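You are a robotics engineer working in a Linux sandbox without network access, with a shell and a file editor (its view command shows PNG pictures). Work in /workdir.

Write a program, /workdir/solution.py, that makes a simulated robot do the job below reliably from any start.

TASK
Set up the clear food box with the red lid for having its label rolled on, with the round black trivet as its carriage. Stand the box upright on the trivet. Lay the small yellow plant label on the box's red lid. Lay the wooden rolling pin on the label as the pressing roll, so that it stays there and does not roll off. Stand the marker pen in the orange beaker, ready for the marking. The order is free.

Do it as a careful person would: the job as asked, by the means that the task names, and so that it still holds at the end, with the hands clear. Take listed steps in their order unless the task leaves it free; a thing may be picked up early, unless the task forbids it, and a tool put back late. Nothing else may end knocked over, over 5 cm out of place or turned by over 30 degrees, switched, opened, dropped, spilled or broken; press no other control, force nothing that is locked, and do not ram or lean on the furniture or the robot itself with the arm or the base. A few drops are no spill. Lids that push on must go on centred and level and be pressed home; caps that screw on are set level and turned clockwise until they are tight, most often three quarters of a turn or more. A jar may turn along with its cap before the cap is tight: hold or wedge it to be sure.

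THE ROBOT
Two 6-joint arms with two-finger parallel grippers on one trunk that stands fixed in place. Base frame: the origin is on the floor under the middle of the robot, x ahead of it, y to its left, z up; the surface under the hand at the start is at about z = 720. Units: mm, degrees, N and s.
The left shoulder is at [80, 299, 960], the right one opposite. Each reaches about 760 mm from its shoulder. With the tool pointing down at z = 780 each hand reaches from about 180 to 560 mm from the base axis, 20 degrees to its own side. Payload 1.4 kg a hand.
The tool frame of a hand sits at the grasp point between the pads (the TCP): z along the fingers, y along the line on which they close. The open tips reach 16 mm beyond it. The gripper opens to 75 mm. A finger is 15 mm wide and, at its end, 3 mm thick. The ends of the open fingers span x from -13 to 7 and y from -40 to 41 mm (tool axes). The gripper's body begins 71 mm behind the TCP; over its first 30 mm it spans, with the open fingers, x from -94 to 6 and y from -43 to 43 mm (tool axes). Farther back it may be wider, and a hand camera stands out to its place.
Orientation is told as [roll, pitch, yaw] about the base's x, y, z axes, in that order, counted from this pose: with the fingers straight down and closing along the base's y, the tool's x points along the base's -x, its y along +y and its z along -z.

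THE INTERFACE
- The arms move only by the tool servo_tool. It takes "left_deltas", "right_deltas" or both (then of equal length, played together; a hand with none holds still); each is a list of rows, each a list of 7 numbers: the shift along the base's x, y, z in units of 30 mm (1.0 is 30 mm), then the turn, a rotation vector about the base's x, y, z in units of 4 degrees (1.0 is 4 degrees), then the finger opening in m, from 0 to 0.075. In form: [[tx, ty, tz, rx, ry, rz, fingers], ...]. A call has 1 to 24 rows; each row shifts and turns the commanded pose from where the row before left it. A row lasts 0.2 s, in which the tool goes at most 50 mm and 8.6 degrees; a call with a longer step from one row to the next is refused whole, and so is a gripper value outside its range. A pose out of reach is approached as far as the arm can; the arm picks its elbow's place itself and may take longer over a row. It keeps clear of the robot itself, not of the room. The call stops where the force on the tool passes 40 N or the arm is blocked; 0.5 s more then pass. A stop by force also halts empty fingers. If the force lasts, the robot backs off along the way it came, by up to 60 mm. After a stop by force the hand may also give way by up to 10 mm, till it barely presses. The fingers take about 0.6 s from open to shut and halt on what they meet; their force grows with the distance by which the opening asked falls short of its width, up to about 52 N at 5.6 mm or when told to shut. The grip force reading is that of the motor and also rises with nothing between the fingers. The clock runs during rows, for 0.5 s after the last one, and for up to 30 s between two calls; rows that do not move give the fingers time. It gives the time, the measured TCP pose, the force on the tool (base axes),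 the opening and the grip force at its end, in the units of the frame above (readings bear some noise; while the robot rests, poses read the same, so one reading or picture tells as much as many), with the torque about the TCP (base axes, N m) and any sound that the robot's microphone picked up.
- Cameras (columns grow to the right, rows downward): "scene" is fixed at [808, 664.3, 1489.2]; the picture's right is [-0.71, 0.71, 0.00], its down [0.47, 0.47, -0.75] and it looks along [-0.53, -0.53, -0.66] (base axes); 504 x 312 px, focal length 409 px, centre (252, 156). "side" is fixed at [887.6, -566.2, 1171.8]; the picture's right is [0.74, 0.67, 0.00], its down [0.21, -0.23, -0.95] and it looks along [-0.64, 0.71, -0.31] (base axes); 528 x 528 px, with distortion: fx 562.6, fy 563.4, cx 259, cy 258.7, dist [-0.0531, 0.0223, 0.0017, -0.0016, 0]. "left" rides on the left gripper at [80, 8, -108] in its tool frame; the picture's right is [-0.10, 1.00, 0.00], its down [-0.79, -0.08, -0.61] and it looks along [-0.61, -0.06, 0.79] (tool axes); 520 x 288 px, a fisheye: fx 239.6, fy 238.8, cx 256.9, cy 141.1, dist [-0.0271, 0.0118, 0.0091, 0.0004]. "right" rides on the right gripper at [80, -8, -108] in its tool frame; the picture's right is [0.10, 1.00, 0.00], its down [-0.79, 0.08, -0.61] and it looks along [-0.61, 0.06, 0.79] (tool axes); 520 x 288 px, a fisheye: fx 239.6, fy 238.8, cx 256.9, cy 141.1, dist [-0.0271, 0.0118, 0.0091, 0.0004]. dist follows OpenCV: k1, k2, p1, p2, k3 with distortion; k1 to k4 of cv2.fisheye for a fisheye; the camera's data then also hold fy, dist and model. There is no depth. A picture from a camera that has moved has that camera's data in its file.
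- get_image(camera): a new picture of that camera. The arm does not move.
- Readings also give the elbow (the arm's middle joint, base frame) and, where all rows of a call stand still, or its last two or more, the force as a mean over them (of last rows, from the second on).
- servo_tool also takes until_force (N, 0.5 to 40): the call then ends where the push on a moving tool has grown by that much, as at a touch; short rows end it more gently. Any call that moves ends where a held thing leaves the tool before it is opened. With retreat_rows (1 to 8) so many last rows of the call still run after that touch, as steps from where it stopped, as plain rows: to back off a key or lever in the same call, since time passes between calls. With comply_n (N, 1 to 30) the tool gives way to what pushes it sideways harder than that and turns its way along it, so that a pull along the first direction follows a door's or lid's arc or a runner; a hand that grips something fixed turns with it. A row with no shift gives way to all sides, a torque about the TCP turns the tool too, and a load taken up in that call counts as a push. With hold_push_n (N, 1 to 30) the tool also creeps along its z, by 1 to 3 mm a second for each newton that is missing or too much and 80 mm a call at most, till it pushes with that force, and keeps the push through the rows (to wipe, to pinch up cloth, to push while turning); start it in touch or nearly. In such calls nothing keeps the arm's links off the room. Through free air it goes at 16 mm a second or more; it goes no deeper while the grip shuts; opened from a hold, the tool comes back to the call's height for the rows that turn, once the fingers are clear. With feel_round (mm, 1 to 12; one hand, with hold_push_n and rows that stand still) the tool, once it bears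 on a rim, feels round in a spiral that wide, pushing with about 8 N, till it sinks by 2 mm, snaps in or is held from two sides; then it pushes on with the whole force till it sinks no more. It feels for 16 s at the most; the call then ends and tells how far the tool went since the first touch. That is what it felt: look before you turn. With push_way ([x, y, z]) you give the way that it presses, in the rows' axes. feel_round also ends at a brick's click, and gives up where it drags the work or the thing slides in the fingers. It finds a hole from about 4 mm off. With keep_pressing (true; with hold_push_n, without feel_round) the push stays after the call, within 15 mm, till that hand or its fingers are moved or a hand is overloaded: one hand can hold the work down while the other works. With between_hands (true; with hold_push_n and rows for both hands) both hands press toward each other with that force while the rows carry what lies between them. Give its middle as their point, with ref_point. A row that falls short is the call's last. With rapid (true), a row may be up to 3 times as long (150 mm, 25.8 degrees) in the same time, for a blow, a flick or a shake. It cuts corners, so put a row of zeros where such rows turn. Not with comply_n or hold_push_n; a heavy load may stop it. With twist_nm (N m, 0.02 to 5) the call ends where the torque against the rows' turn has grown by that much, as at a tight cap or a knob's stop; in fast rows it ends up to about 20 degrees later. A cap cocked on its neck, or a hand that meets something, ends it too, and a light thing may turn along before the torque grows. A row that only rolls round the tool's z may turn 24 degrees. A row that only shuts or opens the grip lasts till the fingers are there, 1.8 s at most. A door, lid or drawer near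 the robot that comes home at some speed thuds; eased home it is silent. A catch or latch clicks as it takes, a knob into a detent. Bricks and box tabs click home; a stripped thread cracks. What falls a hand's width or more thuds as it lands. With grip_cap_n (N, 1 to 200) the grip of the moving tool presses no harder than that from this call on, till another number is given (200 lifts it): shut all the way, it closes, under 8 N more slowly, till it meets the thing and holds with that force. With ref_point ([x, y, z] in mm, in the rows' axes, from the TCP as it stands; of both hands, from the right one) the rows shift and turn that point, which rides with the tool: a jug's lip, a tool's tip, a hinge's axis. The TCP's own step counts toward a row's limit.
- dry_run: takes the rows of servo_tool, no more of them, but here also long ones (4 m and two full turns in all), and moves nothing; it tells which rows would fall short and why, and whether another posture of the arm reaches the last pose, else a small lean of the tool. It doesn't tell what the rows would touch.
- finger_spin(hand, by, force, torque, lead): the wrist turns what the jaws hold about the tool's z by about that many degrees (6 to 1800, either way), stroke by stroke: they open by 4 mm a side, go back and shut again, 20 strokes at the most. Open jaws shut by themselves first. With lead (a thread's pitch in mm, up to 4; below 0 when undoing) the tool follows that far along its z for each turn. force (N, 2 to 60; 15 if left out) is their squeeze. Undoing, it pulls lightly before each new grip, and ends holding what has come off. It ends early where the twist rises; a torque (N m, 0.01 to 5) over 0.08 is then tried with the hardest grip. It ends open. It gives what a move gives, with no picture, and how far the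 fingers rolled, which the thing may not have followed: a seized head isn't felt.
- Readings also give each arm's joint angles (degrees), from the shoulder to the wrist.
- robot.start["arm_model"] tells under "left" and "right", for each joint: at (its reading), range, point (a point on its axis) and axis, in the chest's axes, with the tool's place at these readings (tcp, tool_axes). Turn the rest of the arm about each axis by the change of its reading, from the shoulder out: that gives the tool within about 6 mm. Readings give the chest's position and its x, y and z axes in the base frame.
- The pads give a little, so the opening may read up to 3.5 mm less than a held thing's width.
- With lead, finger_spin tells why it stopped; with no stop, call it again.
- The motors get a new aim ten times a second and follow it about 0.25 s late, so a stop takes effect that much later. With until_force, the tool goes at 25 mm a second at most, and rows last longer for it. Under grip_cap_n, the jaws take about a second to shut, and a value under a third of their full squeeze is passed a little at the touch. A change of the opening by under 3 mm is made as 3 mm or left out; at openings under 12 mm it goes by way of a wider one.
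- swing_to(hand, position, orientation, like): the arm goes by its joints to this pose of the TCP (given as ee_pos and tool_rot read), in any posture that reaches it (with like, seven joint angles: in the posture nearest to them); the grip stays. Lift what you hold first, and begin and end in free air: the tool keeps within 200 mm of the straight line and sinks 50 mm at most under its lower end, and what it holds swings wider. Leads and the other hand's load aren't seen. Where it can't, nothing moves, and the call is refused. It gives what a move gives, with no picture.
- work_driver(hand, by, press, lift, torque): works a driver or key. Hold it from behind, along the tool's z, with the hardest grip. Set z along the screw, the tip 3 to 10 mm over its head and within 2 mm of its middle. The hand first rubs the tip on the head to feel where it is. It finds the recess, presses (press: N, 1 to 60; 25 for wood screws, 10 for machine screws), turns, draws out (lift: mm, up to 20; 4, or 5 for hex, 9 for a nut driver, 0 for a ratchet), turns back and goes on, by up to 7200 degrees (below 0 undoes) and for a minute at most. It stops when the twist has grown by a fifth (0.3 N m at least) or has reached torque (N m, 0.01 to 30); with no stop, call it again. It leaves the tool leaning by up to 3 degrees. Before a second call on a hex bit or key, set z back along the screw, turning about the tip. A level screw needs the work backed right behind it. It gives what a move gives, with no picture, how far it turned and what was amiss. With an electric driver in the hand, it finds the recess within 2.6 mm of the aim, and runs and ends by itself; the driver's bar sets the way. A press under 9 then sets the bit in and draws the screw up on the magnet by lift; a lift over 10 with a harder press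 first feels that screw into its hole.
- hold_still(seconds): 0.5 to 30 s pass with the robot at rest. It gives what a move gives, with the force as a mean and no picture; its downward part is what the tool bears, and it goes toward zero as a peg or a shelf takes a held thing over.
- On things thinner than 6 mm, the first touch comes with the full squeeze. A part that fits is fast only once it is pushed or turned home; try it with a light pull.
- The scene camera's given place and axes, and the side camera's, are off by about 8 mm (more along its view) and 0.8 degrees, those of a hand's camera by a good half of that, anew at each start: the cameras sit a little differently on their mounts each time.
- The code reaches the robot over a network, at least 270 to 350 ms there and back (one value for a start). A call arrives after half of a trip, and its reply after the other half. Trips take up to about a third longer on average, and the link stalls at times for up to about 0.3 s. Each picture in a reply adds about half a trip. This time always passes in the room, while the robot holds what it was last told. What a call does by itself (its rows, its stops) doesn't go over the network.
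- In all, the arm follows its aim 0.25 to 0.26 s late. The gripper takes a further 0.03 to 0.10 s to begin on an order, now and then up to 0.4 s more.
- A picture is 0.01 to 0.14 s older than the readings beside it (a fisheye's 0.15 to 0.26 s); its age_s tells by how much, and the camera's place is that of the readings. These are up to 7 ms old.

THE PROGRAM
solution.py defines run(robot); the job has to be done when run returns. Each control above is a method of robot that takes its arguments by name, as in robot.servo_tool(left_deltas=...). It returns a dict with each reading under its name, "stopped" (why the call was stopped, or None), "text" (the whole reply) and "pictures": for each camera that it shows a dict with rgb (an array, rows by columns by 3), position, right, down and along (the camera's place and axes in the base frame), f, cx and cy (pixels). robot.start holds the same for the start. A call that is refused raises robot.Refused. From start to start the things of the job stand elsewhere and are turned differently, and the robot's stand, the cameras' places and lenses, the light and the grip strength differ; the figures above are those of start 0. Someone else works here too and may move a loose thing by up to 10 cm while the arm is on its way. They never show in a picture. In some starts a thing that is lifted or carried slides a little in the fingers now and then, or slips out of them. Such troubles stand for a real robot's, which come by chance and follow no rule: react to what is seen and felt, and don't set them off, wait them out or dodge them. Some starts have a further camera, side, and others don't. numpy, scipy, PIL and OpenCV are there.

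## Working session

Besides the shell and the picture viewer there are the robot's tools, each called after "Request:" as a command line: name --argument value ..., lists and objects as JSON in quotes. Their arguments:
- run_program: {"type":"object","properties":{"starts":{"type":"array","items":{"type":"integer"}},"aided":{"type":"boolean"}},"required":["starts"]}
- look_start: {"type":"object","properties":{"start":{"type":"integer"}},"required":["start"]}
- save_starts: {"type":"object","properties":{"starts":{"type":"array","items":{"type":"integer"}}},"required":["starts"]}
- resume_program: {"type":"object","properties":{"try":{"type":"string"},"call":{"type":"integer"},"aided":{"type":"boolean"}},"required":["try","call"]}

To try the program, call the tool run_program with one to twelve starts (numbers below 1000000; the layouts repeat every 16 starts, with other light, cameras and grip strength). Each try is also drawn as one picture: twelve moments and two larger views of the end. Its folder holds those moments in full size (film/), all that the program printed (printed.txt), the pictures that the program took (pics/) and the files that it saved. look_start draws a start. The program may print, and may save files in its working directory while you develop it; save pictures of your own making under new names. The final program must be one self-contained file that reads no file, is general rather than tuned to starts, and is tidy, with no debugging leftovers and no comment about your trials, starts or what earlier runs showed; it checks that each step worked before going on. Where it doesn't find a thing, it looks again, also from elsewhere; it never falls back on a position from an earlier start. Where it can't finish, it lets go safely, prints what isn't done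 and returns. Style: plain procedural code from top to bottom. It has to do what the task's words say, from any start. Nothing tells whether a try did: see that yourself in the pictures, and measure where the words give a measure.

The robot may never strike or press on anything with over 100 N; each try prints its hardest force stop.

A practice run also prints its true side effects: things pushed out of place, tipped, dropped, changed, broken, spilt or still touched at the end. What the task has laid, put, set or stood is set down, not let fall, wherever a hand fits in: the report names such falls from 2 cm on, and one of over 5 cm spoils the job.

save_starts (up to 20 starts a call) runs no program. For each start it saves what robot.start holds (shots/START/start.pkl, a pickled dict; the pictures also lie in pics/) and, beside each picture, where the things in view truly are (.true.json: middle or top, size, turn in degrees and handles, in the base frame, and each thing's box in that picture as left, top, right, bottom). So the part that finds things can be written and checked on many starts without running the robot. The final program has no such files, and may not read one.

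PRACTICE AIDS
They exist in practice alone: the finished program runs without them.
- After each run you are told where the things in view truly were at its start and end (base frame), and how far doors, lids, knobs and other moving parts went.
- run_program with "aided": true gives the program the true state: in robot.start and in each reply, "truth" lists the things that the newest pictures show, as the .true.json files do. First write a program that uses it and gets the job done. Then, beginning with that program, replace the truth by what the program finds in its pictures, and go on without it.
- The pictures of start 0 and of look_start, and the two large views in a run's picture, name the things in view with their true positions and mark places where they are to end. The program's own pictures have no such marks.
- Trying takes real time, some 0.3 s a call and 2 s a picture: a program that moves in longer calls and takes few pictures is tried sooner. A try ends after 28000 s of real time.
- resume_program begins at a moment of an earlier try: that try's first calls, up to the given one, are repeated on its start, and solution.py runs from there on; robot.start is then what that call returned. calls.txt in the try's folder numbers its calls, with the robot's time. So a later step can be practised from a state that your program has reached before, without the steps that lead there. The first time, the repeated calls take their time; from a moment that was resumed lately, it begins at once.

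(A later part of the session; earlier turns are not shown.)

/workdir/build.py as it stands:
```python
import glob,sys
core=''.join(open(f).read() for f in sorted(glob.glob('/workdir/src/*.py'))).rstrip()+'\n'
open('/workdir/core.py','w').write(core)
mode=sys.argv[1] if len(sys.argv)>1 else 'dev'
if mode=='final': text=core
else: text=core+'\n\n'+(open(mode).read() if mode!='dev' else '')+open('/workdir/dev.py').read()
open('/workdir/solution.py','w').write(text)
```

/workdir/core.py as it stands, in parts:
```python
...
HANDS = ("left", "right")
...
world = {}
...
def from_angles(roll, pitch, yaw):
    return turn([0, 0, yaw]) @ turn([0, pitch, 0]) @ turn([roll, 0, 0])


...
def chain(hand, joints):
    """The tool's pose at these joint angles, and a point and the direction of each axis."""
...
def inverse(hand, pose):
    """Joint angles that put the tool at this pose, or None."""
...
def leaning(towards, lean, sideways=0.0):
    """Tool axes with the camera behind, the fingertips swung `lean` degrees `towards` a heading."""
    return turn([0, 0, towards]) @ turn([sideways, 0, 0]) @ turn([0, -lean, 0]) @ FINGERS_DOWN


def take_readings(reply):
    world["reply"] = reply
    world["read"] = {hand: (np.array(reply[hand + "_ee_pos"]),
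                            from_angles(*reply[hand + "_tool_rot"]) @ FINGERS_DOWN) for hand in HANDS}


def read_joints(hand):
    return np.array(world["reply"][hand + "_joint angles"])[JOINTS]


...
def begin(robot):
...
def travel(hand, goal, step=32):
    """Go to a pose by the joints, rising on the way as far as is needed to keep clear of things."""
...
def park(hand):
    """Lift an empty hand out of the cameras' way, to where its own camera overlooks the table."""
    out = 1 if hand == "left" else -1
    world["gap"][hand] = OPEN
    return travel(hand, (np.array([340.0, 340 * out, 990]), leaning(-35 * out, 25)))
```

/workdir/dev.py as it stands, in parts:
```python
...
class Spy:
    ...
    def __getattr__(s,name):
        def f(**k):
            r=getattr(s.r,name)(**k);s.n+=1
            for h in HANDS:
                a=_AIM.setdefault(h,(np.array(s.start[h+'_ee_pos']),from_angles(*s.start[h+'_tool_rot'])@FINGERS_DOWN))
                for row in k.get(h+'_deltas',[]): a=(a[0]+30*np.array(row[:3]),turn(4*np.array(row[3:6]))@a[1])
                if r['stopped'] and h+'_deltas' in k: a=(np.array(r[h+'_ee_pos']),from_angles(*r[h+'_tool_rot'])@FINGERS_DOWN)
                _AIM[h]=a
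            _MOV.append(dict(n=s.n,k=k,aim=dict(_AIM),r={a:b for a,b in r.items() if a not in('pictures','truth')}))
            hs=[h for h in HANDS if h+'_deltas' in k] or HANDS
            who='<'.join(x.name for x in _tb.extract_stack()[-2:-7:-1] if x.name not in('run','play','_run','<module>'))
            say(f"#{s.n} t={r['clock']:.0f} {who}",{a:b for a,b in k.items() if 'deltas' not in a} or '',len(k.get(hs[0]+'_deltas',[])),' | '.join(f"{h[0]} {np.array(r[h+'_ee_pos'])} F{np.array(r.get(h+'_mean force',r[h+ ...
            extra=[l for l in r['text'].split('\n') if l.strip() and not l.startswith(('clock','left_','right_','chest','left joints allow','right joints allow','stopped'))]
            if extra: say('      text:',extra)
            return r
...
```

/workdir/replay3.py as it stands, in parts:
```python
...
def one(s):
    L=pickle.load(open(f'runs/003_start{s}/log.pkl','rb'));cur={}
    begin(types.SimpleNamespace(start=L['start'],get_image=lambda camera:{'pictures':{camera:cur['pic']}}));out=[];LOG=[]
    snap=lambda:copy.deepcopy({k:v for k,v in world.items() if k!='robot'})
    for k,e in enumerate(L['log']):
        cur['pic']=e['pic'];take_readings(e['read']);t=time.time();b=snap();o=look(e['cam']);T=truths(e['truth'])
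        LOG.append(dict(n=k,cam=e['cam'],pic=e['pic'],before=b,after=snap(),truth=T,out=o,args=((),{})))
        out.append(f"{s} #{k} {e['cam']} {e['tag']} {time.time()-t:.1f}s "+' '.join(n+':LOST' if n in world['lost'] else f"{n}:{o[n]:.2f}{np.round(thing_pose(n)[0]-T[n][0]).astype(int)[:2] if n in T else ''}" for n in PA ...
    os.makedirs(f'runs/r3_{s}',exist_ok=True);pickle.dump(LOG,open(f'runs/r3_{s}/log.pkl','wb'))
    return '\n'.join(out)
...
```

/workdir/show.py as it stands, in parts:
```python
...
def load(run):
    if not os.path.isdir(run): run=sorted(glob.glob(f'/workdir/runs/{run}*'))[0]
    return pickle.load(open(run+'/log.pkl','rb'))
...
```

View /workdir/runs/011_start2/film.png

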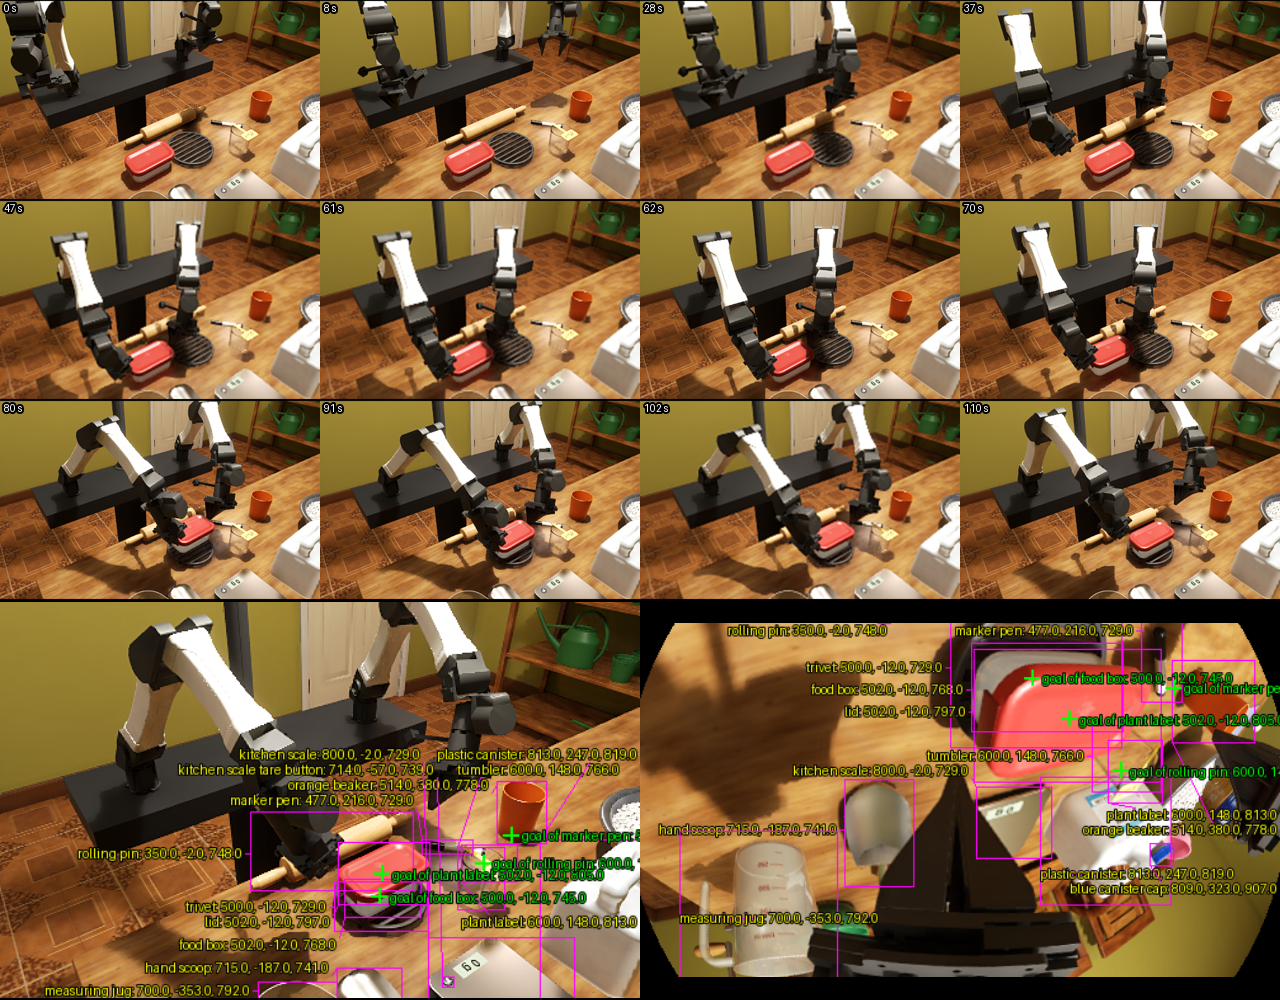

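```bash
cd /workdir && cat > stiff.py <<'E'
import pickle,sys,numpy as np
import core as C
np.set_printoptions(precision=2,suppress=True,linewidth=200)
rows={h:[] for h in C.HANDS}
for run in sys.argv[1:]:
    L=pickle.load(open(run+'/log.pkl','rb'));M=pickle.load(open(run+'/mov.pkl','rb'))
    C.world.update(L[0]['before'])
    for m in M:
        for h in C.HANDS:
            if h+'_deltas' not in m['k']: continue
            r=m['r'];q=np.array(r[h+'_joint angles'])[C.JOINTS]
            read=(np.array(r[h+'_ee_pos']),C.from_angles(*r[h+'_tool_rot'])@C.FINGERS_DOWN)
            qa=C.inverse(h,m['aim'][h]);qr=C.inverse(h,read)
            if qa is None or qr is None: continue
            pose,pts,ax=C.chain(h,q)
            J=np.c_[np.cross(ax,(pose[0]-pts)/1000),ax]
            tau=-J@np.r_[r[h+'_ft_force'],r[h+'_ft_torque']]
            rows[h].append(np.r_[qa-qr,tau])
            print(run[-3:],m['n'],h[0],'q',q.round(0),'dq',qa-qr,'tau',tau,'fk-read',(pose[0]-read[0]).round(1))
import matplotlib;matplotlib.use('Agg');import matplotlib.pyplot as P
f,A=P.subplots(2,6,figsize=(18,6))
for i,h in enumerate(C.HANDS):
    R=np.array(rows[h])
    for j in range(6): A[i,j].plot(R[:,j],R[:,6+j],'.');A[i,j].grid()
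P.tight_layout();P.savefig('v/stiff.png',dpi=80)
E
python3 stiff.py runs/011_start2 runs/011_start11 | grep -v " r q" | cut -c1-200
```

```text
rt2 1 l q [-13.  -6. 109.  61.  72. -45.] dq [-0.22 -0.59  0.54 -0.4  -0.62 -0.41] tau [ 0.01  0.22  0.77  0.48  0.04 -0.04] fk-read [-0.   0.2  0.3]
rt2 9 l q [32. 37. 79. 37. 81. 34.] dq [ 0.12  0.79 -0.88 -0.32  0.23  0.47] tau [-0.43 -0.76 -2.01 -1.54  0.2   0.16] fk-read [-0.3 -0.5  0.3]
rt2 10 l q [36. 41. 75. 35. 82. 42.] dq [ 0.05  0.61 -0.4  -0.28  0.14  0.22] tau [-0.52 -0.76 -1.9  -1.44  0.22  0.22] fk-read [ 0.2  0.3 -0.2]
rt2 17 l q [38. 53. 68. 30. 82. 44.] dq [ 0.06  0.85 -0.89  0.05  0.03  0.23] tau [-0.48 -0.62 -1.43 -1.12  0.23  0.16] fk-read [ 0.4 -0.2  0.7]
rt2 22 l q [39. 60. 61. 29. 83. 45.] dq [ 0.12  0.74 -0.43  0.21  0.07  0.25] tau [-0.27  0.37 -0.26 -0.42  0.21  0.08] fk-read [-0.3 -0.7 -0. ]
rt2 23 l q [39. 60. 61. 29. 83. 45.] dq [0.14 0.4  0.04 0.33 0.15 0.17] tau [ 0.45  0.65  0.71  0.41 -0.12 -0.05] fk-read [ 0.2 -0.5  0.5]
rt2 24 l q [39. 60. 62. 30. 83. 45.] dq [ 0.2   0.14 -0.15  0.41  0.19  0.12] tau [ 0.55  0.71  1.34  0.99 -0.19 -0.09] fk-read [-0.6 -0.6 -0.1]
rt2 25 l q [39. 60. 62. 30. 83. 45.] dq [ 0.21 -0.12 -0.47  0.48  0.21  0.01] tau [ 0.11 -0.63 -0.51 -0.2  -0.06  0.08] fk-read [-0.2 -0.3  0. ]
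rt2 30 l q [40. 61. 60. 30. 83. 45.] dq [ 0.3   0.72 -0.71  0.6   0.39  0.31] tau [ 0.12 -0.66 -1.83 -1.5   0.07  0.26] fk-read [-0.2 -0.3 -0.3]
rt2 31 l q [40. 62. 58. 32. 84. 45.] dq [ 0.51  0.66 -0.6  -0.18  0.17  0.46] tau [ 0.54 -1.62 -2.67 -1.99 -0.07  0.35] fk-read [ 0.3 -0.2  0.7]
rt2 32 l q [40. 63. 55. 34. 84. 45.] dq [ 0.79  0.51 -0.41 -1.17 -0.36  0.73] tau [ 0.26 -0.66 -1.89 -1.68  0.04  0.32] fk-read [ 0.1  0.  -0.1]
rt2 33 l q [40. 64. 53. 36. 85. 46.] dq [ 1.05  0.74 -0.89 -1.6  -0.92  0.94] tau [ 0.76 -0.98 -2.3  -1.99 -0.07  0.38] fk-read [-0.4 -0.4 -0.3]
rt2 34 l q [40. 65. 51. 38. 86. 46.] dq [ 1.31  0.79 -0.91 -2.58 -1.44  1.17] tau [ 1.07 -1.06 -2.68 -2.44 -0.12  0.47] fk-read [-0.2 -0.4 -0. ]
rt2 41 l q [41. 65. 46. 45. 86. 46.] dq [ 1.09 -1.6  -1.45 -2.1  -1.63  1.24] tau [ 0.84 -1.45 -1.04 -0.39 -0.33  0.24] fk-read [-0.3 -0.1 -0.4]
rt2 48 l q [22. 40. 84. 31. 79. 30.] dq [ 0.69 -1.44  0.25 -2.73 -3.81  0.53] tau [ 1.39  0.02  0.86  0.73 -0.59 -0.01] fk-read [ 0.3 -0.2  0.4]
rt2 55 l q [22. 42. 88. 24. 78. 29.] dq [ 0.85  0.55 -0.3  -2.12 -3.81  0.2 ] tau [ 1.41  0.35 -0.19 -0.33 -0.47  0.1 ] fk-read [ 0.3 -0.2  0.4]
rt2 62 l q [18. 41. 92. 22. 73. 24.] dq [-0.17 -0.72 -0.03  0.04 -0.44 -0.47] tau [ 0.1  -0.04  1.2   0.93 -0.18 -0.14] fk-read [ 0.1 -0.2  0.1]
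rt2 63 l q [14. 29. 95. 31. 71. 21.] dq [-0.16 -0.56 -0.54  1.26 -0.32 -0.56] tau [ 0.14 -0.11  0.79  0.72 -0.15 -0.08] fk-read [ 0.5 -0.2  0.6]
t11 1 l q [-13.  -7. 109.  61.  72. -45.] dq [-0.13 -0.36  0.38 -0.51 -0.4   0.03] tau [-0.18  0.02  0.54  0.43  0.11 -0.02] fk-read [ 0.1  0.3 -0. ]
t11 9 l q [39. 32. 85. 28. 94. 33.] dq [ 0.16  0.5  -0.44  0.02  0.4   0.33] tau [ 0.2  -1.16 -3.26 -2.32 -0.04  0.2 ] fk-read [-0.1  0.4 -0.1]
t11 10 l q [ 52.  43.  77.  19. 100.  53.] dq [ 0.16  0.45 -0.22 -0.27  0.41  0.25] tau [-0.29 -0.8  -1.93 -1.37  0.08  0.25] fk-read [0.6 0.3 0.2]
t11 17 l q [ 52.  57.  64.  18. 100.  53.] dq [-0.22  1.18 -1.14  0.76 -0.23 -0.08] tau [-0.27 -0.88 -1.87 -1.34  0.07  0.14] fk-read [-0.6 -0.3 -0.5]
t11 22 l q [50. 68. 49. 23. 99. 52.] dq [-0.08  1.13 -0.98  0.69 -0.26 -0.07] tau [-0.67 -1.17 -2.17 -1.75  0.2   0.21] fk-read [-0.   0.1 -0.3]
t11 23 l q [51. 69. 50. 23. 99. 52.] dq [-0.08  0.58 -0.46  0.45 -0.34  0.04] tau [ 0.05  0.68  0.71  0.45 -0.02 -0.07] fk-read [ 0.1  0.  -0.7]
t11 24 l q [51. 68. 50. 23. 99. 52.] dq [-0.11  0.02  0.06  0.15 -0.38  0.07] tau [ 0.32 -0.1  -0.16 -0.12 -0.14  0.08] fk-read [-0.6 -0.5 -0.1]
t11 25 l q [51. 68. 51. 22. 99. 52.] dq [-0.12 -0.49 -0.7   0.6  -0.45  0.09] tau [ 0.1  -0.68 -0.88 -0.57 -0.06  0.12] fk-read [ 0.1  0.5 -0.7]
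t11 30 l q [51. 68. 48. 24. 99. 53.] dq [ 0.11  1.27 -1.44  0.92 -0.19  0.28] tau [ 0.39 -1.06 -2.21 -1.86 -0.11  0.36] fk-read [-0.1  0.1 -0.3]
t11 31 l q [ 51.  71.  44.  27. 100.  53.] dq [ 0.35  0.99 -0.81 -0.44 -0.51  0.36] tau [ 0.39 -0.76 -2.05 -1.94 -0.03  0.36] fk-read [-0.   0.7 -0.9]
t11 32 l q [ 51.  73.  40.  30. 100.  53.] dq [ 0.67  1.55 -2.18 -0.28 -0.88  0.71] tau [ 1.12 -0.13 -1.1  -1.26 -0.22  0.29] fk-read [-0.3  0.4 -0.7]
t11 33 l q [ 51.  76.  33.  34. 101.  53.] dq [ 0.9   0.97 -1.16 -1.72 -1.61  0.95] tau [ 1.13 -1.18 -2.05 -2.04 -0.25  0.41] fk-read [-0.5 -0.4 -0.1]
t11 34 l q [ 51.  80.  25.  39. 102.  53.] dq [ 1.22  1.55 -2.72 -1.53 -2.09  1.17] tau [ 1.   -1.26 -2.38 -2.74 -0.23  0.5 ] fk-read [-0.   0.3 -0.6]
t11 48 l q [30. 52. 68. 21. 90. 37.] dq [ 0.83 -1.87 -2.31 -0.07 -3.6   0.65] tau [ 1.43 -0.01  1.14  1.01 -0.56 -0.06] fk-read [-0.3 -0.4 -0.3]
t11 55 l q [30. 53. 71. 15. 90. 36.] dq [ 1.05 -0.06 -2.1   0.31 -3.56  0.55] tau [ 0.99  0.92  0.19 -0.18 -0.32  0.03] fk-read [-0.2  0.3 -0.3]
t11 62 l q [27. 50. 79.  9. 84. 33.] dq [-0.36 -1.83 -1.33  2.5  -0.05 -0.46] tau [-0.4   0.03  1.76  1.31 -0.1  -0.17] fk-read [-0.4 -0.4  0.1]
t11 63 l q [26. 34. 92. 12. 83. 33.] dq [-0.25 -1.47 -1.93  3.34 -0.52 -0.5 ] tau [-0.08  0.64  1.77  1.17 -0.1  -0.16] fk-read [-0.2 -0.3 -0.5]Traceback (most recent call last):
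  File "/workdir/stiff.py", line 20, in <module>
    import matplotlib;matplotlib.use('Agg');import matplotlib.pyplot as P
    ^^^^^^^^^^^^^^^^^
ModuleNotFoundError: No module named 'matplotlib'
```

View /workdir/v/stiff.png

```text
The path /workdir/v/stiff.png does not exist. Please provide a valid path.
```

```bash
cd /workdir && cat > x_fric.py <<'E'
def run(robot):
    begin(robot)
    for hand in HANDS: park(hand)
    travel("left",(np.array([480.,150,900]),leaning(-20,30)))
    travel("right",(np.array([450.,-250,880]),leaning(0,10)))
    def step(v,rows=2):
        r=[[*(np.array(v)/30/rows),0,0,0,0.075]]*rows+[[0,0,0,0,0,0,0.075]]
        take_readings(robot.servo_tool(left_deltas=r,right_deltas=r))
    take_readings(robot.hold_still(seconds=3))
    for axis in (2,0,1):
        e=np.eye(3)[axis]
        step(-20*e,5)
        take_readings(robot.hold_still(seconds=3))
        for k in range(8): step(3*e)
        take_readings(robot.hold_still(seconds=3))
        for k in range(8): step(-3*e)
        step(20*e,5)
E
python3 build.py x_fric.py
```

```text
(no output)
```

Request:
run_program --starts '[2,11,5]' --aided true

```text
start 2: the program ran to its end; ended at 124 s after 65 calls; force stops 0; side effects: none; picture: runs/012_start2/film.png
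truly, at the start (base frame, mm): food box middle [490.0, -192.0, 750.0], turned -90.0 degrees; trivet middle [500.0, -12.0, 729.0], turned -90.0 degrees; plant label middle [600.0, 148.0, 813.0], turned -90.0 degrees; lid middle [490.0, -192.0, 779.0], turned -90.0 degrees; rolling pin middle [350.0, -2.0, 748.0], turned -90.0 degrees; marker pen middle [477.0, 216.0, 729.0], turned -138.0 degrees; orange beaker middle [514.0, 380.0, 778.0], turned -119.0 degrees; tumbler middle [600.0, 148.0, 766.0], turned -90.0 degrees
truly, at the end (base frame, mm): food box middle [490.0, -192.0, 750.0], turned -90.0 degrees; trivet middle [500.0, -12.0, 729.0], turned -90.0 degrees; plant label middle [600.0, 148.0, 813.0], turned -90.0 degrees; lid middle [490.0, -192.0, 779.0], turned -90.0 degrees; rolling pin middle [350.0, -2.0, 748.0], turned -90.0 degrees; marker pen middle [477.0, 216.0, 729.0], turned -138.0 degrees; orange beaker middle [514.0, 380.0, 778.0], turned -119.0 degrees; tumbler middle [600.0, 148.0, 766.0], turned -90.0 degrees; measuring jug middle [700.0, -353.0, 792.0], turned -110.0 degrees; hand scoop middle [715.0, -187.0, 741.0], turned -4.0 degrees; kitchen scale tare button middle [714.0, -57.0, 739.0], slid to -0.0 (shut 0.0, open 2.0); plastic canister middle [813.0, 247.0, 819.0], turned -87.0 degrees; blue canister cap middle [809.0, 323.0, 907.0], turned -87.0 degrees; kitchen scale middle [800.0, -2.0, 729.0], turned -90.0 degrees
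truly, parts that move: kitchen scale tare button slides from 0 (shut) to 2 (open) mm: -0 at the start, -0 to -0 on the way, -0 at the end

start 11: the program ran to its end; ended at 121 s after 65 calls; force stops 0; side effects: none; picture: runs/012_start11/film.png
truly, at the start (base frame, mm): food box middle [473.0, -290.0, 750.0], turned -90.0 degrees; trivet middle [483.0, -110.0, 729.0], turned -90.0 degrees; plant label middle [583.0, 50.0, 813.0], turned -90.0 degrees; lid middle [473.0, -290.0, 779.0], turned -90.0 degrees; rolling pin middle [333.0, -100.0, 748.0], turned -90.0 degrees; marker pen middle [407.0, 88.0, 729.0], turned -111.0 degrees; orange beaker middle [438.0, 268.0, 778.0], turned -154.0 degrees
truly, at the end (base frame, mm): food box middle [473.0, -290.0, 750.0], turned -90.0 degrees; trivet middle [483.0, -110.0, 729.0], turned -90.0 degrees; plant label middle [583.0, 50.0, 813.0], turned -90.0 degrees; lid middle [473.0, -290.0, 779.0], turned -90.0 degrees; rolling pin middle [333.0, -100.0, 748.0], turned -90.0 degrees; marker pen middle [407.0, 88.0, 729.0], turned -111.0 degrees; orange beaker middle [438.0, 268.0, 778.0], turned -154.0 degrees; tumbler middle [583.0, 50.0, 766.0], turned -90.0 degrees; hand scoop middle [698.0, -285.0, 741.0], turned -4.0 degrees; kitchen scale tare button middle [697.0, -155.0, 739.0], slid to -0.0 (shut 0.0, open 2.0); measuring jug middle [683.0, -450.0, 792.0], turned -110.0 degrees; blue canister cap middle [791.0, 226.0, 907.0], turned -87.0 degrees; plastic canister middle [795.0, 150.0, 819.0], turned -87.0 degrees; kitchen scale middle [783.0, -100.0, 729.0], turned -90.0 degrees; steel basin middle [783.0, 450.0, 773.0], turned -90.0 degrees
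truly, parts that move: kitchen scale tare button slides from 0 (shut) to 2 (open) mm: -0 at the start, -0 to -0 on the way, -0 at the end

start 5: the program ran to its end; ended at 124 s after 65 calls; force stops 0; side effects: none; picture: runs/012_start5/film.png
truly, at the start (base frame, mm): food box middle [490.0, -260.0, 750.0], turned -90.0 degrees; trivet middle [500.0, -80.0, 729.0], turned -90.0 degrees; plant label middle [600.0, 80.0, 813.0], turned -90.0 degrees; lid middle [490.0, -260.0, 779.0], turned -90.0 degrees; rolling pin middle [350.0, -70.0, 748.0], turned -90.0 degrees; marker pen middle [453.0, 126.0, 729.0], turned -123.0 degrees; orange beaker middle [575.0, 210.0, 778.0], turned -23.0 degrees; tumbler middle [600.0, 80.0, 766.0], turned -90.0 degrees
truly, at the end (base frame, mm): food box middle [490.0, -260.0, 750.0], turned -90.0 degrees; trivet middle [500.0, -80.0, 729.0], turned -90.0 degrees; plant label middle [600.0, 80.0, 813.0], turned -90.0 degrees; lid middle [490.0, -260.0, 779.0], turned -90.0 degrees; rolling pin middle [350.0, -70.0, 748.0], turned -90.0 degrees; marker pen middle [453.0, 126.0, 729.0], turned -123.0 degrees; orange beaker middle [575.0, 210.0, 778.0], turned -23.0 degrees; tumbler middle [600.0, 80.0, 766.0], turned -90.0 degrees; hand scoop middle [715.0, -255.0, 741.0], turned -4.0 degrees; measuring jug middle [700.0, -420.0, 792.0], turned -110.0 degrees; kitchen scale tare button middle [714.0, -125.0, 739.0], slid to -0.0 (shut 0.0, open 2.0); plastic canister middle [813.0, 180.0, 819.0], turned -87.0 degrees; blue canister cap middle [809.0, 256.0, 907.0], turned -87.0 degrees; kitchen scale middle [800.0, -70.0, 729.0], turned -90.0 degrees
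truly, parts that move: kitchen scale tare button slides from 0 (shut) to 2 (open) mm: -0 at the start, -0 to -0 on the way, -0 at the end
```

```bash
cd /workdir && cat > stiff.py <<'E'
import pickle,sys,numpy as np
import core as C
np.set_printoptions(precision=2,suppress=True,linewidth=200,formatter={'float':lambda x:'%6.2f'%x})
L=pickle.load(open('runs/011_start2/log.pkl','rb'));C.world.update(L[0]['before'])
run,h=sys.argv[1:3]
M=pickle.load(open(run+'/mov.pkl','rb'));last=None
for m in M[int(sys.argv[3]):int(sys.argv[4])]:
    r=m['r'];q=np.array(r[h+'_joint angles'])[C.JOINTS]
    read=(np.array(r[h+'_ee_pos']),C.from_angles(*r[h+'_tool_rot'])@C.FINGERS_DOWN)
    qa=C.inverse(h,m['aim'][h]);qr=C.inverse(h,read)
    if last is None: last=qr
    print('%2d'%m['n'],'hold' if 'seconds' in m['k'] else 'move','aim-read',m['aim'][h][0]-read[0],'moved',qr-last,'dq',qa-qr);last=qr
E
python3 stiff.py runs/012_start2 left 2 65
```

```text
 3 move aim-read [  4.17  -3.07  -0.25] moved [  0.00   0.00   0.00   0.00   0.00   0.00] dq [  0.32   0.68  -0.74  -0.44   0.50   0.55]
 4 move aim-read [  3.97  -2.87  -0.35] moved [  0.02   0.05  -0.09   0.04   0.01   0.02] dq [  0.31   0.64  -0.65  -0.48   0.49   0.54]
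 5 hold aim-read [  3.77  -2.77  -0.45] moved [  0.00   0.04  -0.08   0.04   0.00   0.00] dq [  0.30   0.60  -0.57  -0.52   0.49   0.54]
 6 move aim-read [ -1.53   0.33  -5.35] moved [  0.16   1.66   1.57  -4.14   0.06   0.15] dq [  0.15   0.39   0.59  -0.57   0.43   0.39]
 7 hold aim-read [ -1.33   0.33  -5.05] moved [  0.01   0.05  -0.04   0.09   0.01   0.01] dq [  0.14   0.33   0.63  -0.66   0.42   0.38]
 8 move aim-read [ -1.43   0.03  -2.15] moved [ -0.05  -0.01  -0.01   0.02  -0.02  -0.04] dq [  0.18   0.11   0.26  -0.06   0.44   0.42]
 9 move aim-read [  0.07  -0.27   1.05] moved [  0.03  -0.08   0.06   0.32   0.02   0.03] dq [  0.15  -0.04  -0.20   0.25   0.42   0.39]
10 move aim-read [  0.57  -0.77   3.25] moved [ -0.04   0.02  -0.33   0.61  -0.01  -0.04] dq [  0.19  -0.29  -0.27   0.26   0.43   0.43]
11 move aim-read [  1.17  -1.07   5.15] moved [ -0.01  -0.00  -0.36   0.67   0.00  -0.01] dq [  0.20  -0.50  -0.32   0.22   0.43   0.44]
12 move aim-read [  0.97  -1.27   5.85] moved [ -0.04  -0.07  -0.49   0.66  -0.02  -0.03] dq [  0.23  -0.64  -0.25   0.19   0.44   0.48]
13 move aim-read [  0.67  -0.67   6.55] moved [  0.07   0.01  -0.60   0.69   0.04   0.06] dq [  0.16  -0.85  -0.08   0.14   0.41   0.42]
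14 move aim-read [  0.87  -0.97   7.85] moved [ -0.03  -0.10  -0.29   0.50  -0.01  -0.03] dq [  0.19  -0.94  -0.22   0.27   0.42   0.45]
15 move aim-read [  0.97  -1.17   8.55] moved [ -0.02  -0.19  -0.28   0.47  -0.01  -0.02] dq [  0.22  -0.94  -0.39   0.44   0.43   0.47]
16 hold aim-read [  0.77  -1.07   8.15] moved [  0.00   0.02  -0.12   0.10   0.00   0.00] dq [  0.21  -0.96  -0.26   0.33   0.43   0.46]
17 move aim-read [  0.67  -1.27   5.25] moved [ -0.03   0.01   0.01  -0.02  -0.02  -0.03] dq [  0.24  -0.78   0.17  -0.28   0.45   0.49]
18 move aim-read [  0.37  -0.87   2.25] moved [  0.04   0.01   0.02  -0.13   0.02   0.03] dq [  0.20  -0.60   0.59  -0.79   0.43   0.45]
19 move aim-read [ -0.23  -0.07   0.65] moved [  0.07  -0.03   0.51  -0.88   0.03   0.07] dq [  0.13  -0.37   0.51  -0.53   0.40   0.38]
20 move aim-read [ -0.83  -0.37  -1.65] moved [ -0.07  -0.00   0.24  -0.44  -0.04  -0.06] dq [  0.20  -0.16   0.69  -0.72   0.44   0.44]
21 move aim-read [ -0.43  -0.17  -2.05] moved [  0.05   0.12   0.45  -0.57   0.02   0.04] dq [  0.15  -0.06   0.65  -0.78   0.42   0.40]
22 move aim-read [ -0.13   0.03  -3.65] moved [  0.04  -0.09   0.53  -0.65   0.02   0.04] dq [  0.12   0.25   0.52  -0.76   0.40   0.37]
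23 move aim-read [ -0.53  -0.17  -5.25] moved [ -0.05   0.02   0.37  -0.60  -0.03  -0.04] dq [  0.16   0.46   0.54  -0.79   0.43   0.41]
24 move aim-read [ -1.53   0.03  -6.15] moved [ -0.02   0.22   0.26  -0.68  -0.02  -0.02] dq [  0.19   0.47   0.67  -0.73   0.45   0.42]
25 move aim-read [  1.97  -1.07   8.25] moved [  0.03  -0.16  -1.61   3.17   0.05   0.01] dq [  0.15  -0.83  -0.45   0.29   0.40   0.41]
26 move aim-read [  0.57  -1.77   3.95] moved [  0.85  -3.95   4.51  -0.57   0.47   0.82] dq [  0.32  -0.76   0.42  -0.65   0.45   0.46]
27 hold aim-read [  0.77  -1.67   3.95] moved [  0.02  -0.03   0.04  -0.01   0.01   0.02] dq [  0.30  -0.72   0.38  -0.64   0.44   0.44]
28 move aim-read [  3.57  -1.87   4.15] moved [ -0.04   0.04  -0.00  -0.03  -0.02  -0.03] dq [  0.18  -0.18  -0.40  -0.40   0.38   0.34]
29 move aim-read [  2.87  -1.37   0.45] moved [ -0.12   0.05  -0.76   0.10  -0.07  -0.11] dq [  0.15   0.34  -0.44  -0.29   0.36   0.31]
30 move aim-read [  2.57  -1.27  -0.75] moved [ -0.15   0.27  -0.52  -0.15  -0.03  -0.04] dq [  0.14   0.65  -0.72   0.08   0.31   0.21]
31 move aim-read [  1.27   0.13  -1.15] moved [ -0.01   0.76  -1.07   0.11   0.04   0.08] dq [ -0.00   0.47  -0.45   0.20   0.19   0.01]
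32 move aim-read [  0.27   1.23  -2.15] moved [ -0.05   0.72  -1.20   0.38  -0.03  -0.04] dq [ -0.10   0.34  -0.07   0.04   0.14  -0.08]
33 move aim-read [  0.67   1.43  -1.95] moved [ -0.09   0.53  -0.70   0.17   0.01   0.01] dq [ -0.16   0.39  -0.19   0.12   0.06  -0.21]
34 move aim-read [  0.57   1.83  -1.85] moved [ -0.10   0.64  -0.88   0.24  -0.05  -0.08] dq [ -0.21   0.33  -0.14   0.12   0.04  -0.26]
35 move aim-read [  1.57   1.43  -0.95] moved [ -0.15   0.50  -0.53   0.13  -0.08  -0.13] dq [ -0.20   0.43  -0.46   0.24   0.04  -0.25]
36 hold aim-read [  1.37   1.33  -1.05] moved [ -0.01   0.03  -0.06   0.03   0.05   0.08] dq [ -0.19   0.40  -0.40   0.21  -0.01  -0.33]
37 move aim-read [ -1.63   1.43  -1.25] moved [  0.00  -0.08   0.10  -0.12  -0.05  -0.08] dq [ -0.05  -0.11   0.34   0.08   0.12  -0.12]
38 move aim-read [ -1.03   0.33   1.85] moved [  0.03  -0.06   0.59   0.18   0.02   0.02] dq [  0.07  -0.63   0.59  -0.35   0.17  -0.01]
39 move aim-read [ -0.83  -0.87   3.95] moved [ -0.00  -0.27   0.75  -0.08   0.00  -0.01] dq [  0.22  -0.94   0.66  -0.51   0.24   0.12]
40 move aim-read [ -0.13  -1.07   4.75] moved [  0.14  -0.53   0.88  -0.15   0.02   0.04] dq [  0.23  -1.00   0.60  -0.59   0.29   0.21]
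41 move aim-read [ -1.33  -1.17   3.35] moved [  0.06  -0.53   0.44  -0.01  -0.02  -0.03] dq [  0.32  -1.05   0.97  -0.81   0.39   0.37]
42 move aim-read [  0.27  -1.27   4.45] moved [  0.21  -0.67   1.14  -0.27   0.06   0.09] dq [  0.26  -0.96   0.63  -0.76   0.41   0.41]
43 move aim-read [ -0.13  -1.37   3.35] moved [  0.12  -0.73   0.82  -0.29   0.06   0.10] dq [  0.30  -0.80   0.61  -0.69   0.44   0.45]
44 move aim-read [ -0.03  -0.87   4.05] moved [  0.23  -0.44   0.74  -0.20   0.12   0.20] dq [  0.23  -0.94   0.65  -0.70   0.40   0.38]
45 move aim-read [  1.07   1.03  -1.85] moved [ -0.67   2.45  -4.37   0.62  -0.20  -0.31] dq [ -0.12   0.49  -0.36   0.18   0.08  -0.18]
46 move aim-read [ -0.13  -1.17  -1.95] moved [  2.26   1.49  -2.10   0.52   0.96   1.60] dq [  0.27   0.51  -0.41   0.33   0.47   0.50]
47 hold aim-read [ -0.33  -1.07  -2.05] moved [  0.00   0.04  -0.08   0.04   0.00   0.00] dq [  0.26   0.46  -0.33   0.29   0.47   0.50]
48 move aim-read [ -0.83   0.63  -2.05] moved [ -0.17  -0.00   0.01  -0.00   0.01   0.02] dq [  0.05   0.23   0.01   0.18   0.26   0.14]
49 move aim-read [ -1.43   2.23  -1.95] moved [ -0.20   0.01   0.00  -0.02  -0.05  -0.09] dq [ -0.14  -0.02   0.34   0.09   0.11  -0.11]
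50 move aim-read [ -1.53   2.23  -1.45] moved [ -0.35  -0.03   0.09   0.14  -0.03  -0.21] dq [ -0.19  -0.22   0.58  -0.15  -0.06  -0.24]
51 move aim-read [ -1.83   1.63   0.05] moved [ -0.41   0.03   0.24  -0.08  -0.01  -0.35] dq [ -0.18  -0.47   0.66  -0.18  -0.25  -0.23]
52 move aim-read [ -1.43   0.53   1.45] moved [ -0.48  -0.07   0.33   0.04  -0.15  -0.42] dq [ -0.10  -0.62   0.65  -0.31  -0.31  -0.16]
53 move aim-read [ -0.93   0.23   2.95] moved [ -0.40  -0.02   0.28   0.04  -0.15  -0.26] dq [ -0.10  -0.82   0.68  -0.44  -0.37  -0.25]
54 move aim-read [ -0.83   0.53   3.55] moved [ -0.36  -0.10   0.25  -0.05  -0.18  -0.31] dq [ -0.15  -0.94   0.73  -0.47  -0.39  -0.28]
55 move aim-read [  0.07  -0.07   4.85] moved [ -0.45  -0.12   0.38   0.04  -0.27  -0.48] dq [ -0.10  -1.03   0.64  -0.60  -0.33  -0.15]
56 hold aim-read [  0.17  -0.17   4.85] moved [ -0.01  -0.03   0.04  -0.01  -0.00  -0.01] dq [ -0.10  -1.00   0.61  -0.59  -0.33  -0.15]
57 move aim-read [  0.67  -1.67   5.05] moved [  0.22   0.02   0.02  -0.04   0.06   0.10] dq [  0.10  -0.81   0.29  -0.46  -0.18   0.10]
58 move aim-read [  0.97  -3.07   4.95] moved [  0.21   0.05  -0.09   0.04   0.00   0.01] dq [  0.29  -0.65   0.08  -0.42   0.02   0.45]
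59 move aim-read [  1.97  -3.37   5.05] moved [  0.36  -0.07   0.16  -0.19   0.03   0.23] dq [  0.34  -0.36  -0.38  -0.14   0.20   0.57]
60 move aim-read [  2.47  -2.37   4.05] moved [  0.49   0.05  -0.28   0.13   0.09   0.51] dq [  0.25  -0.19  -0.42  -0.17   0.32   0.40]
61 move aim-read [  1.57  -2.47   2.25] moved [  0.34  -0.03  -0.25  -0.12   0.17   0.30] dq [  0.31   0.06  -0.49   0.04   0.35   0.45]
62 move aim-read [  0.77  -1.77  -0.05] moved [  0.44   0.06  -0.53   0.17   0.17   0.29] dq [  0.26   0.23  -0.28  -0.02   0.38   0.50]
63 move aim-read [  0.67  -1.77  -1.15] moved [  0.39  -0.04  -0.10  -0.16   0.20   0.34] dq [  0.27   0.50  -0.53   0.24   0.38   0.50]
64 move aim-read [  0.07  -1.67  -1.15] moved [  0.33   0.36  -0.51   0.16   0.07   0.29] dq [  0.32   0.38  -0.36   0.20   0.50   0.55]
65 move aim-read [ -1.53  -0.07   3.25] moved [ -2.30  -0.18   1.03  -0.06  -0.51  -1.55] dq [ -0.03  -0.94   0.77  -0.41  -0.33  -0.19]
```

```bash
cd /workdir && python3 stiff.py runs/012_start11 right 2 25; python3 stiff.py runs/012_start5 right 2 25
```

```text
 3 move aim-read [  0.31   1.58   0.44] moved [  0.00   0.00   0.00   0.00   0.00   0.00] dq [  0.04  -0.28   0.24  -0.23  -0.54  -0.34]
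 4 move aim-read [  3.45   2.19  -1.51] moved [ 19.67  35.41 -18.58  -9.97  18.69  50.86] dq [  0.30   0.79  -0.86  -0.03   0.20   0.32]
 5 hold aim-read [  3.25   1.99  -1.61] moved [  0.03  -0.05   0.05  -0.10   0.02   0.03] dq [  0.27   0.84  -0.91   0.07   0.18   0.29]
 6 move aim-read [ -0.85   0.39  -6.71] moved [  0.11   1.13   1.82  -3.76  -0.09   0.09] dq [  0.17   1.03  -0.02  -0.19   0.28   0.21]
 7 hold aim-read [ -0.55   0.29  -5.91] moved [  0.06   0.09   0.04  -0.02   0.10   0.06] dq [  0.11   0.94  -0.07  -0.16   0.18   0.15]
 8 move aim-read [ -0.35   0.39  -2.51] moved [ -0.02   0.07  -0.02   0.05  -0.01  -0.01] dq [  0.12   0.66  -0.43   0.39   0.19   0.16]
 9 move aim-read [  0.75   0.39   0.69] moved [  0.01   0.05  -0.04   0.28  -0.03   0.01] dq [  0.12   0.40  -0.79   0.70   0.22   0.15]
10 move aim-read [  1.85   0.09   2.89] moved [  0.05  -0.01  -0.18   0.49  -0.03   0.05] dq [  0.07   0.20  -1.01   0.82   0.25   0.10]
11 move aim-read [  2.15   0.09   3.49] moved [  0.03   0.05  -0.66   0.91   0.07   0.04] dq [  0.04  -0.05  -0.76   0.51   0.18   0.06]
12 move aim-read [  2.55   0.19   4.99] moved [ -0.01  -0.10  -0.21   0.40  -0.01  -0.01] dq [  0.05  -0.14  -0.97   0.71   0.19   0.07]
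13 move aim-read [  3.15   0.69   6.39] moved [ -0.08   0.02  -0.42   0.69  -0.03   0.03] dq [  0.13  -0.36  -0.97   0.63   0.22   0.04]
14 move aim-read [  3.05   0.09   7.19] moved [  0.08  -0.02  -0.50   0.61  -0.02  -0.02] dq [  0.05  -0.52  -0.90   0.62   0.23   0.06]
15 move aim-read [  3.25   0.69   7.69] moved [ -0.09  -0.13  -0.39   0.62  -0.01   0.01] dq [  0.14  -0.57  -0.94   0.62   0.24   0.04]
16 hold aim-read [  2.95   0.69   7.39] moved [ -0.00  -0.05  -0.00  -0.05   0.01  -0.00] dq [  0.14  -0.53  -0.94   0.67   0.23   0.05]
17 move aim-read [  2.75   0.59   4.29] moved [  0.01   0.04  -0.08   0.04   0.00   0.01] dq [  0.13  -0.39  -0.42   0.01   0.23   0.04]
18 move aim-read [  0.55  -0.01   1.29] moved [  0.07  -0.06   0.09  -0.62   0.08   0.06] dq [  0.05  -0.14  -0.08   0.03   0.15  -0.02]
19 move aim-read [ -0.35   0.09   0.19] moved [ -0.05   0.03   0.41  -0.75  -0.07  -0.06] dq [  0.11   0.02  -0.07   0.17   0.23   0.04]
20 move aim-read [ -1.15  -0.31  -2.11] moved [  0.05   0.04   0.10  -0.34   0.03   0.05] dq [  0.06   0.17   0.24  -0.10   0.19  -0.01]
21 move aim-read [ -1.55  -0.81  -3.71] moved [  0.08   0.01   0.32  -0.53   0.02  -0.03] dq [ -0.02   0.36   0.33  -0.17   0.18   0.02]
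22 move aim-read [ -2.95  -1.01  -5.31] moved [ -0.02   0.02   0.30  -0.74  -0.06  -0.03] dq [  0.00   0.53   0.42  -0.04   0.23   0.05]
23 move aim-read [ -3.05  -0.61  -5.11] moved [ -0.06   0.22   0.42  -0.64  -0.01  -0.06] dq [  0.06   0.52   0.40   0.00   0.25   0.10]
24 move aim-read [ -1.65  -0.61  -4.51] moved [  0.05   0.14   0.64  -0.56   0.11   0.16] dq [  0.01   0.59   0.15  -0.03   0.14  -0.05]
25 move aim-read [  3.65  -0.11   7.89] moved [  0.03  -0.19  -1.54   3.33  -0.00  -0.03] dq [ -0.03  -0.55  -1.02   0.66   0.13  -0.02]
 3 move aim-read [ -0.63   0.08   0.47] moved [  0.00   0.00   0.00   0.00   0.00   0.00] dq [ -0.24  -0.30   0.21   0.02  -0.51  -0.75]
 4 move aim-read [  0.89   2.92  -1.30] moved [ 19.09  35.62 -18.78  -9.97  18.72  49.88] dq [  0.40   0.45  -0.39   0.06   0.14   0.62]
 5 hold aim-read [  0.69   2.82  -1.40] moved [  0.02  -0.05   0.06  -0.10   0.01   0.01] dq [  0.38   0.50  -0.44   0.17   0.13   0.61]
 6 move aim-read [ -1.81   1.12  -5.80] moved [  0.18   1.21   1.85  -3.46  -0.02   0.16] dq [  0.21   0.62   0.42  -0.40   0.16   0.44]
 7 hold aim-read [ -1.61   1.02  -5.50] moved [  0.02   0.07  -0.04   0.07  -0.03  -0.08] dq [  0.19   0.55   0.46  -0.47   0.18   0.53]
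 8 move aim-read [ -1.01   1.12  -2.20] moved [ -0.01   0.07  -0.04   0.17  -0.02  -0.01] dq [  0.21   0.26   0.11  -0.04   0.20   0.53]
 9 move aim-read [  1.09   0.52  -0.00] moved [  0.10  -0.12  -0.00   0.52  -0.02   0.11] dq [  0.10   0.18  -0.28   0.04   0.22   0.42]
10 move aim-read [  0.59   0.22   0.80] moved [  0.02   0.05  -0.61   0.66   0.01   0.12] dq [  0.08  -0.08  -0.07  -0.02   0.21   0.30]
11 move aim-read [  1.69  -0.08   3.20] moved [  0.09   0.02  -0.17   0.46   0.08   0.09] dq [ -0.01  -0.29  -0.31   0.13   0.13   0.20]
12 move aim-read [  1.69  -0.08   4.10] moved [ -0.01  -0.05  -0.42   0.57  -0.01  -0.00] dq [ -0.01  -0.44  -0.30   0.16   0.14   0.21]
13 move aim-read [  2.59   0.02   5.50] moved [ -0.01  -0.03  -0.34   0.66  -0.03  -0.01] dq [  0.00  -0.60  -0.38   0.11   0.17   0.21]
14 move aim-read [  2.19  -0.08   5.50] moved [  0.00  -0.02  -0.69   0.80  -0.01   0.00] dq [  0.00  -0.77  -0.13  -0.08   0.19   0.21]
15 move aim-read [  2.99   0.02   6.60] moved [  0.03  -0.10  -0.29   0.60   0.08   0.03] dq [ -0.03  -0.85  -0.27  -0.07   0.10   0.18]
16 hold aim-read [  2.79   0.02   6.30] moved [  0.00  -0.07   0.03  -0.06   0.01  -0.00] dq [ -0.03  -0.78  -0.30  -0.01   0.09   0.18]
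17 move aim-read [  1.99   1.02   3.50] moved [ -0.19   0.05  -0.04  -0.13  -0.10  -0.09] dq [  0.17  -0.65   0.17  -0.49   0.20   0.27]
18 move aim-read [  0.99  -0.18   1.20] moved [  0.17   0.01   0.14  -0.45   0.04   0.06] dq [ -0.00  -0.49   0.46  -0.65   0.15   0.21]
19 move aim-read [  0.19  -0.48  -0.20] moved [  0.04   0.10   0.23  -0.52   0.03   0.03] dq [ -0.04  -0.39   0.66  -0.74   0.13   0.18]
20 move aim-read [ -0.61  -0.38  -0.90] moved [ -0.05   0.03   0.49  -0.83  -0.08  -0.06] dq [  0.02  -0.23   0.58  -0.51   0.20   0.24]
21 move aim-read [ -1.21  -0.38  -2.80] moved [  0.00  -0.07   0.37  -0.60   0.03  -0.00] dq [  0.01   0.04   0.61  -0.51   0.17   0.24]
22 move aim-read [ -1.01  -0.08  -3.20] moved [ -0.03   0.03   0.57  -0.70   0.01  -0.03] dq [  0.05   0.21   0.44  -0.41   0.17   0.28]
23 move aim-read [ -0.51   0.12  -3.90] moved [ -0.02  -0.04   0.62  -0.67   0.03   0.08] dq [  0.06   0.46   0.21  -0.34   0.14   0.20]
24 move aim-read [ -1.71  -0.88  -5.30] moved [  0.13   0.30  -0.08  -0.31   0.02   0.02] dq [ -0.06   0.37   0.68  -0.62   0.13   0.17]
25 move aim-read [  3.59  -0.28   7.80] moved [  0.02  -0.23  -1.29   3.03   0.04   0.05] dq [ -0.09  -0.73  -0.73   0.37   0.08   0.12]
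```

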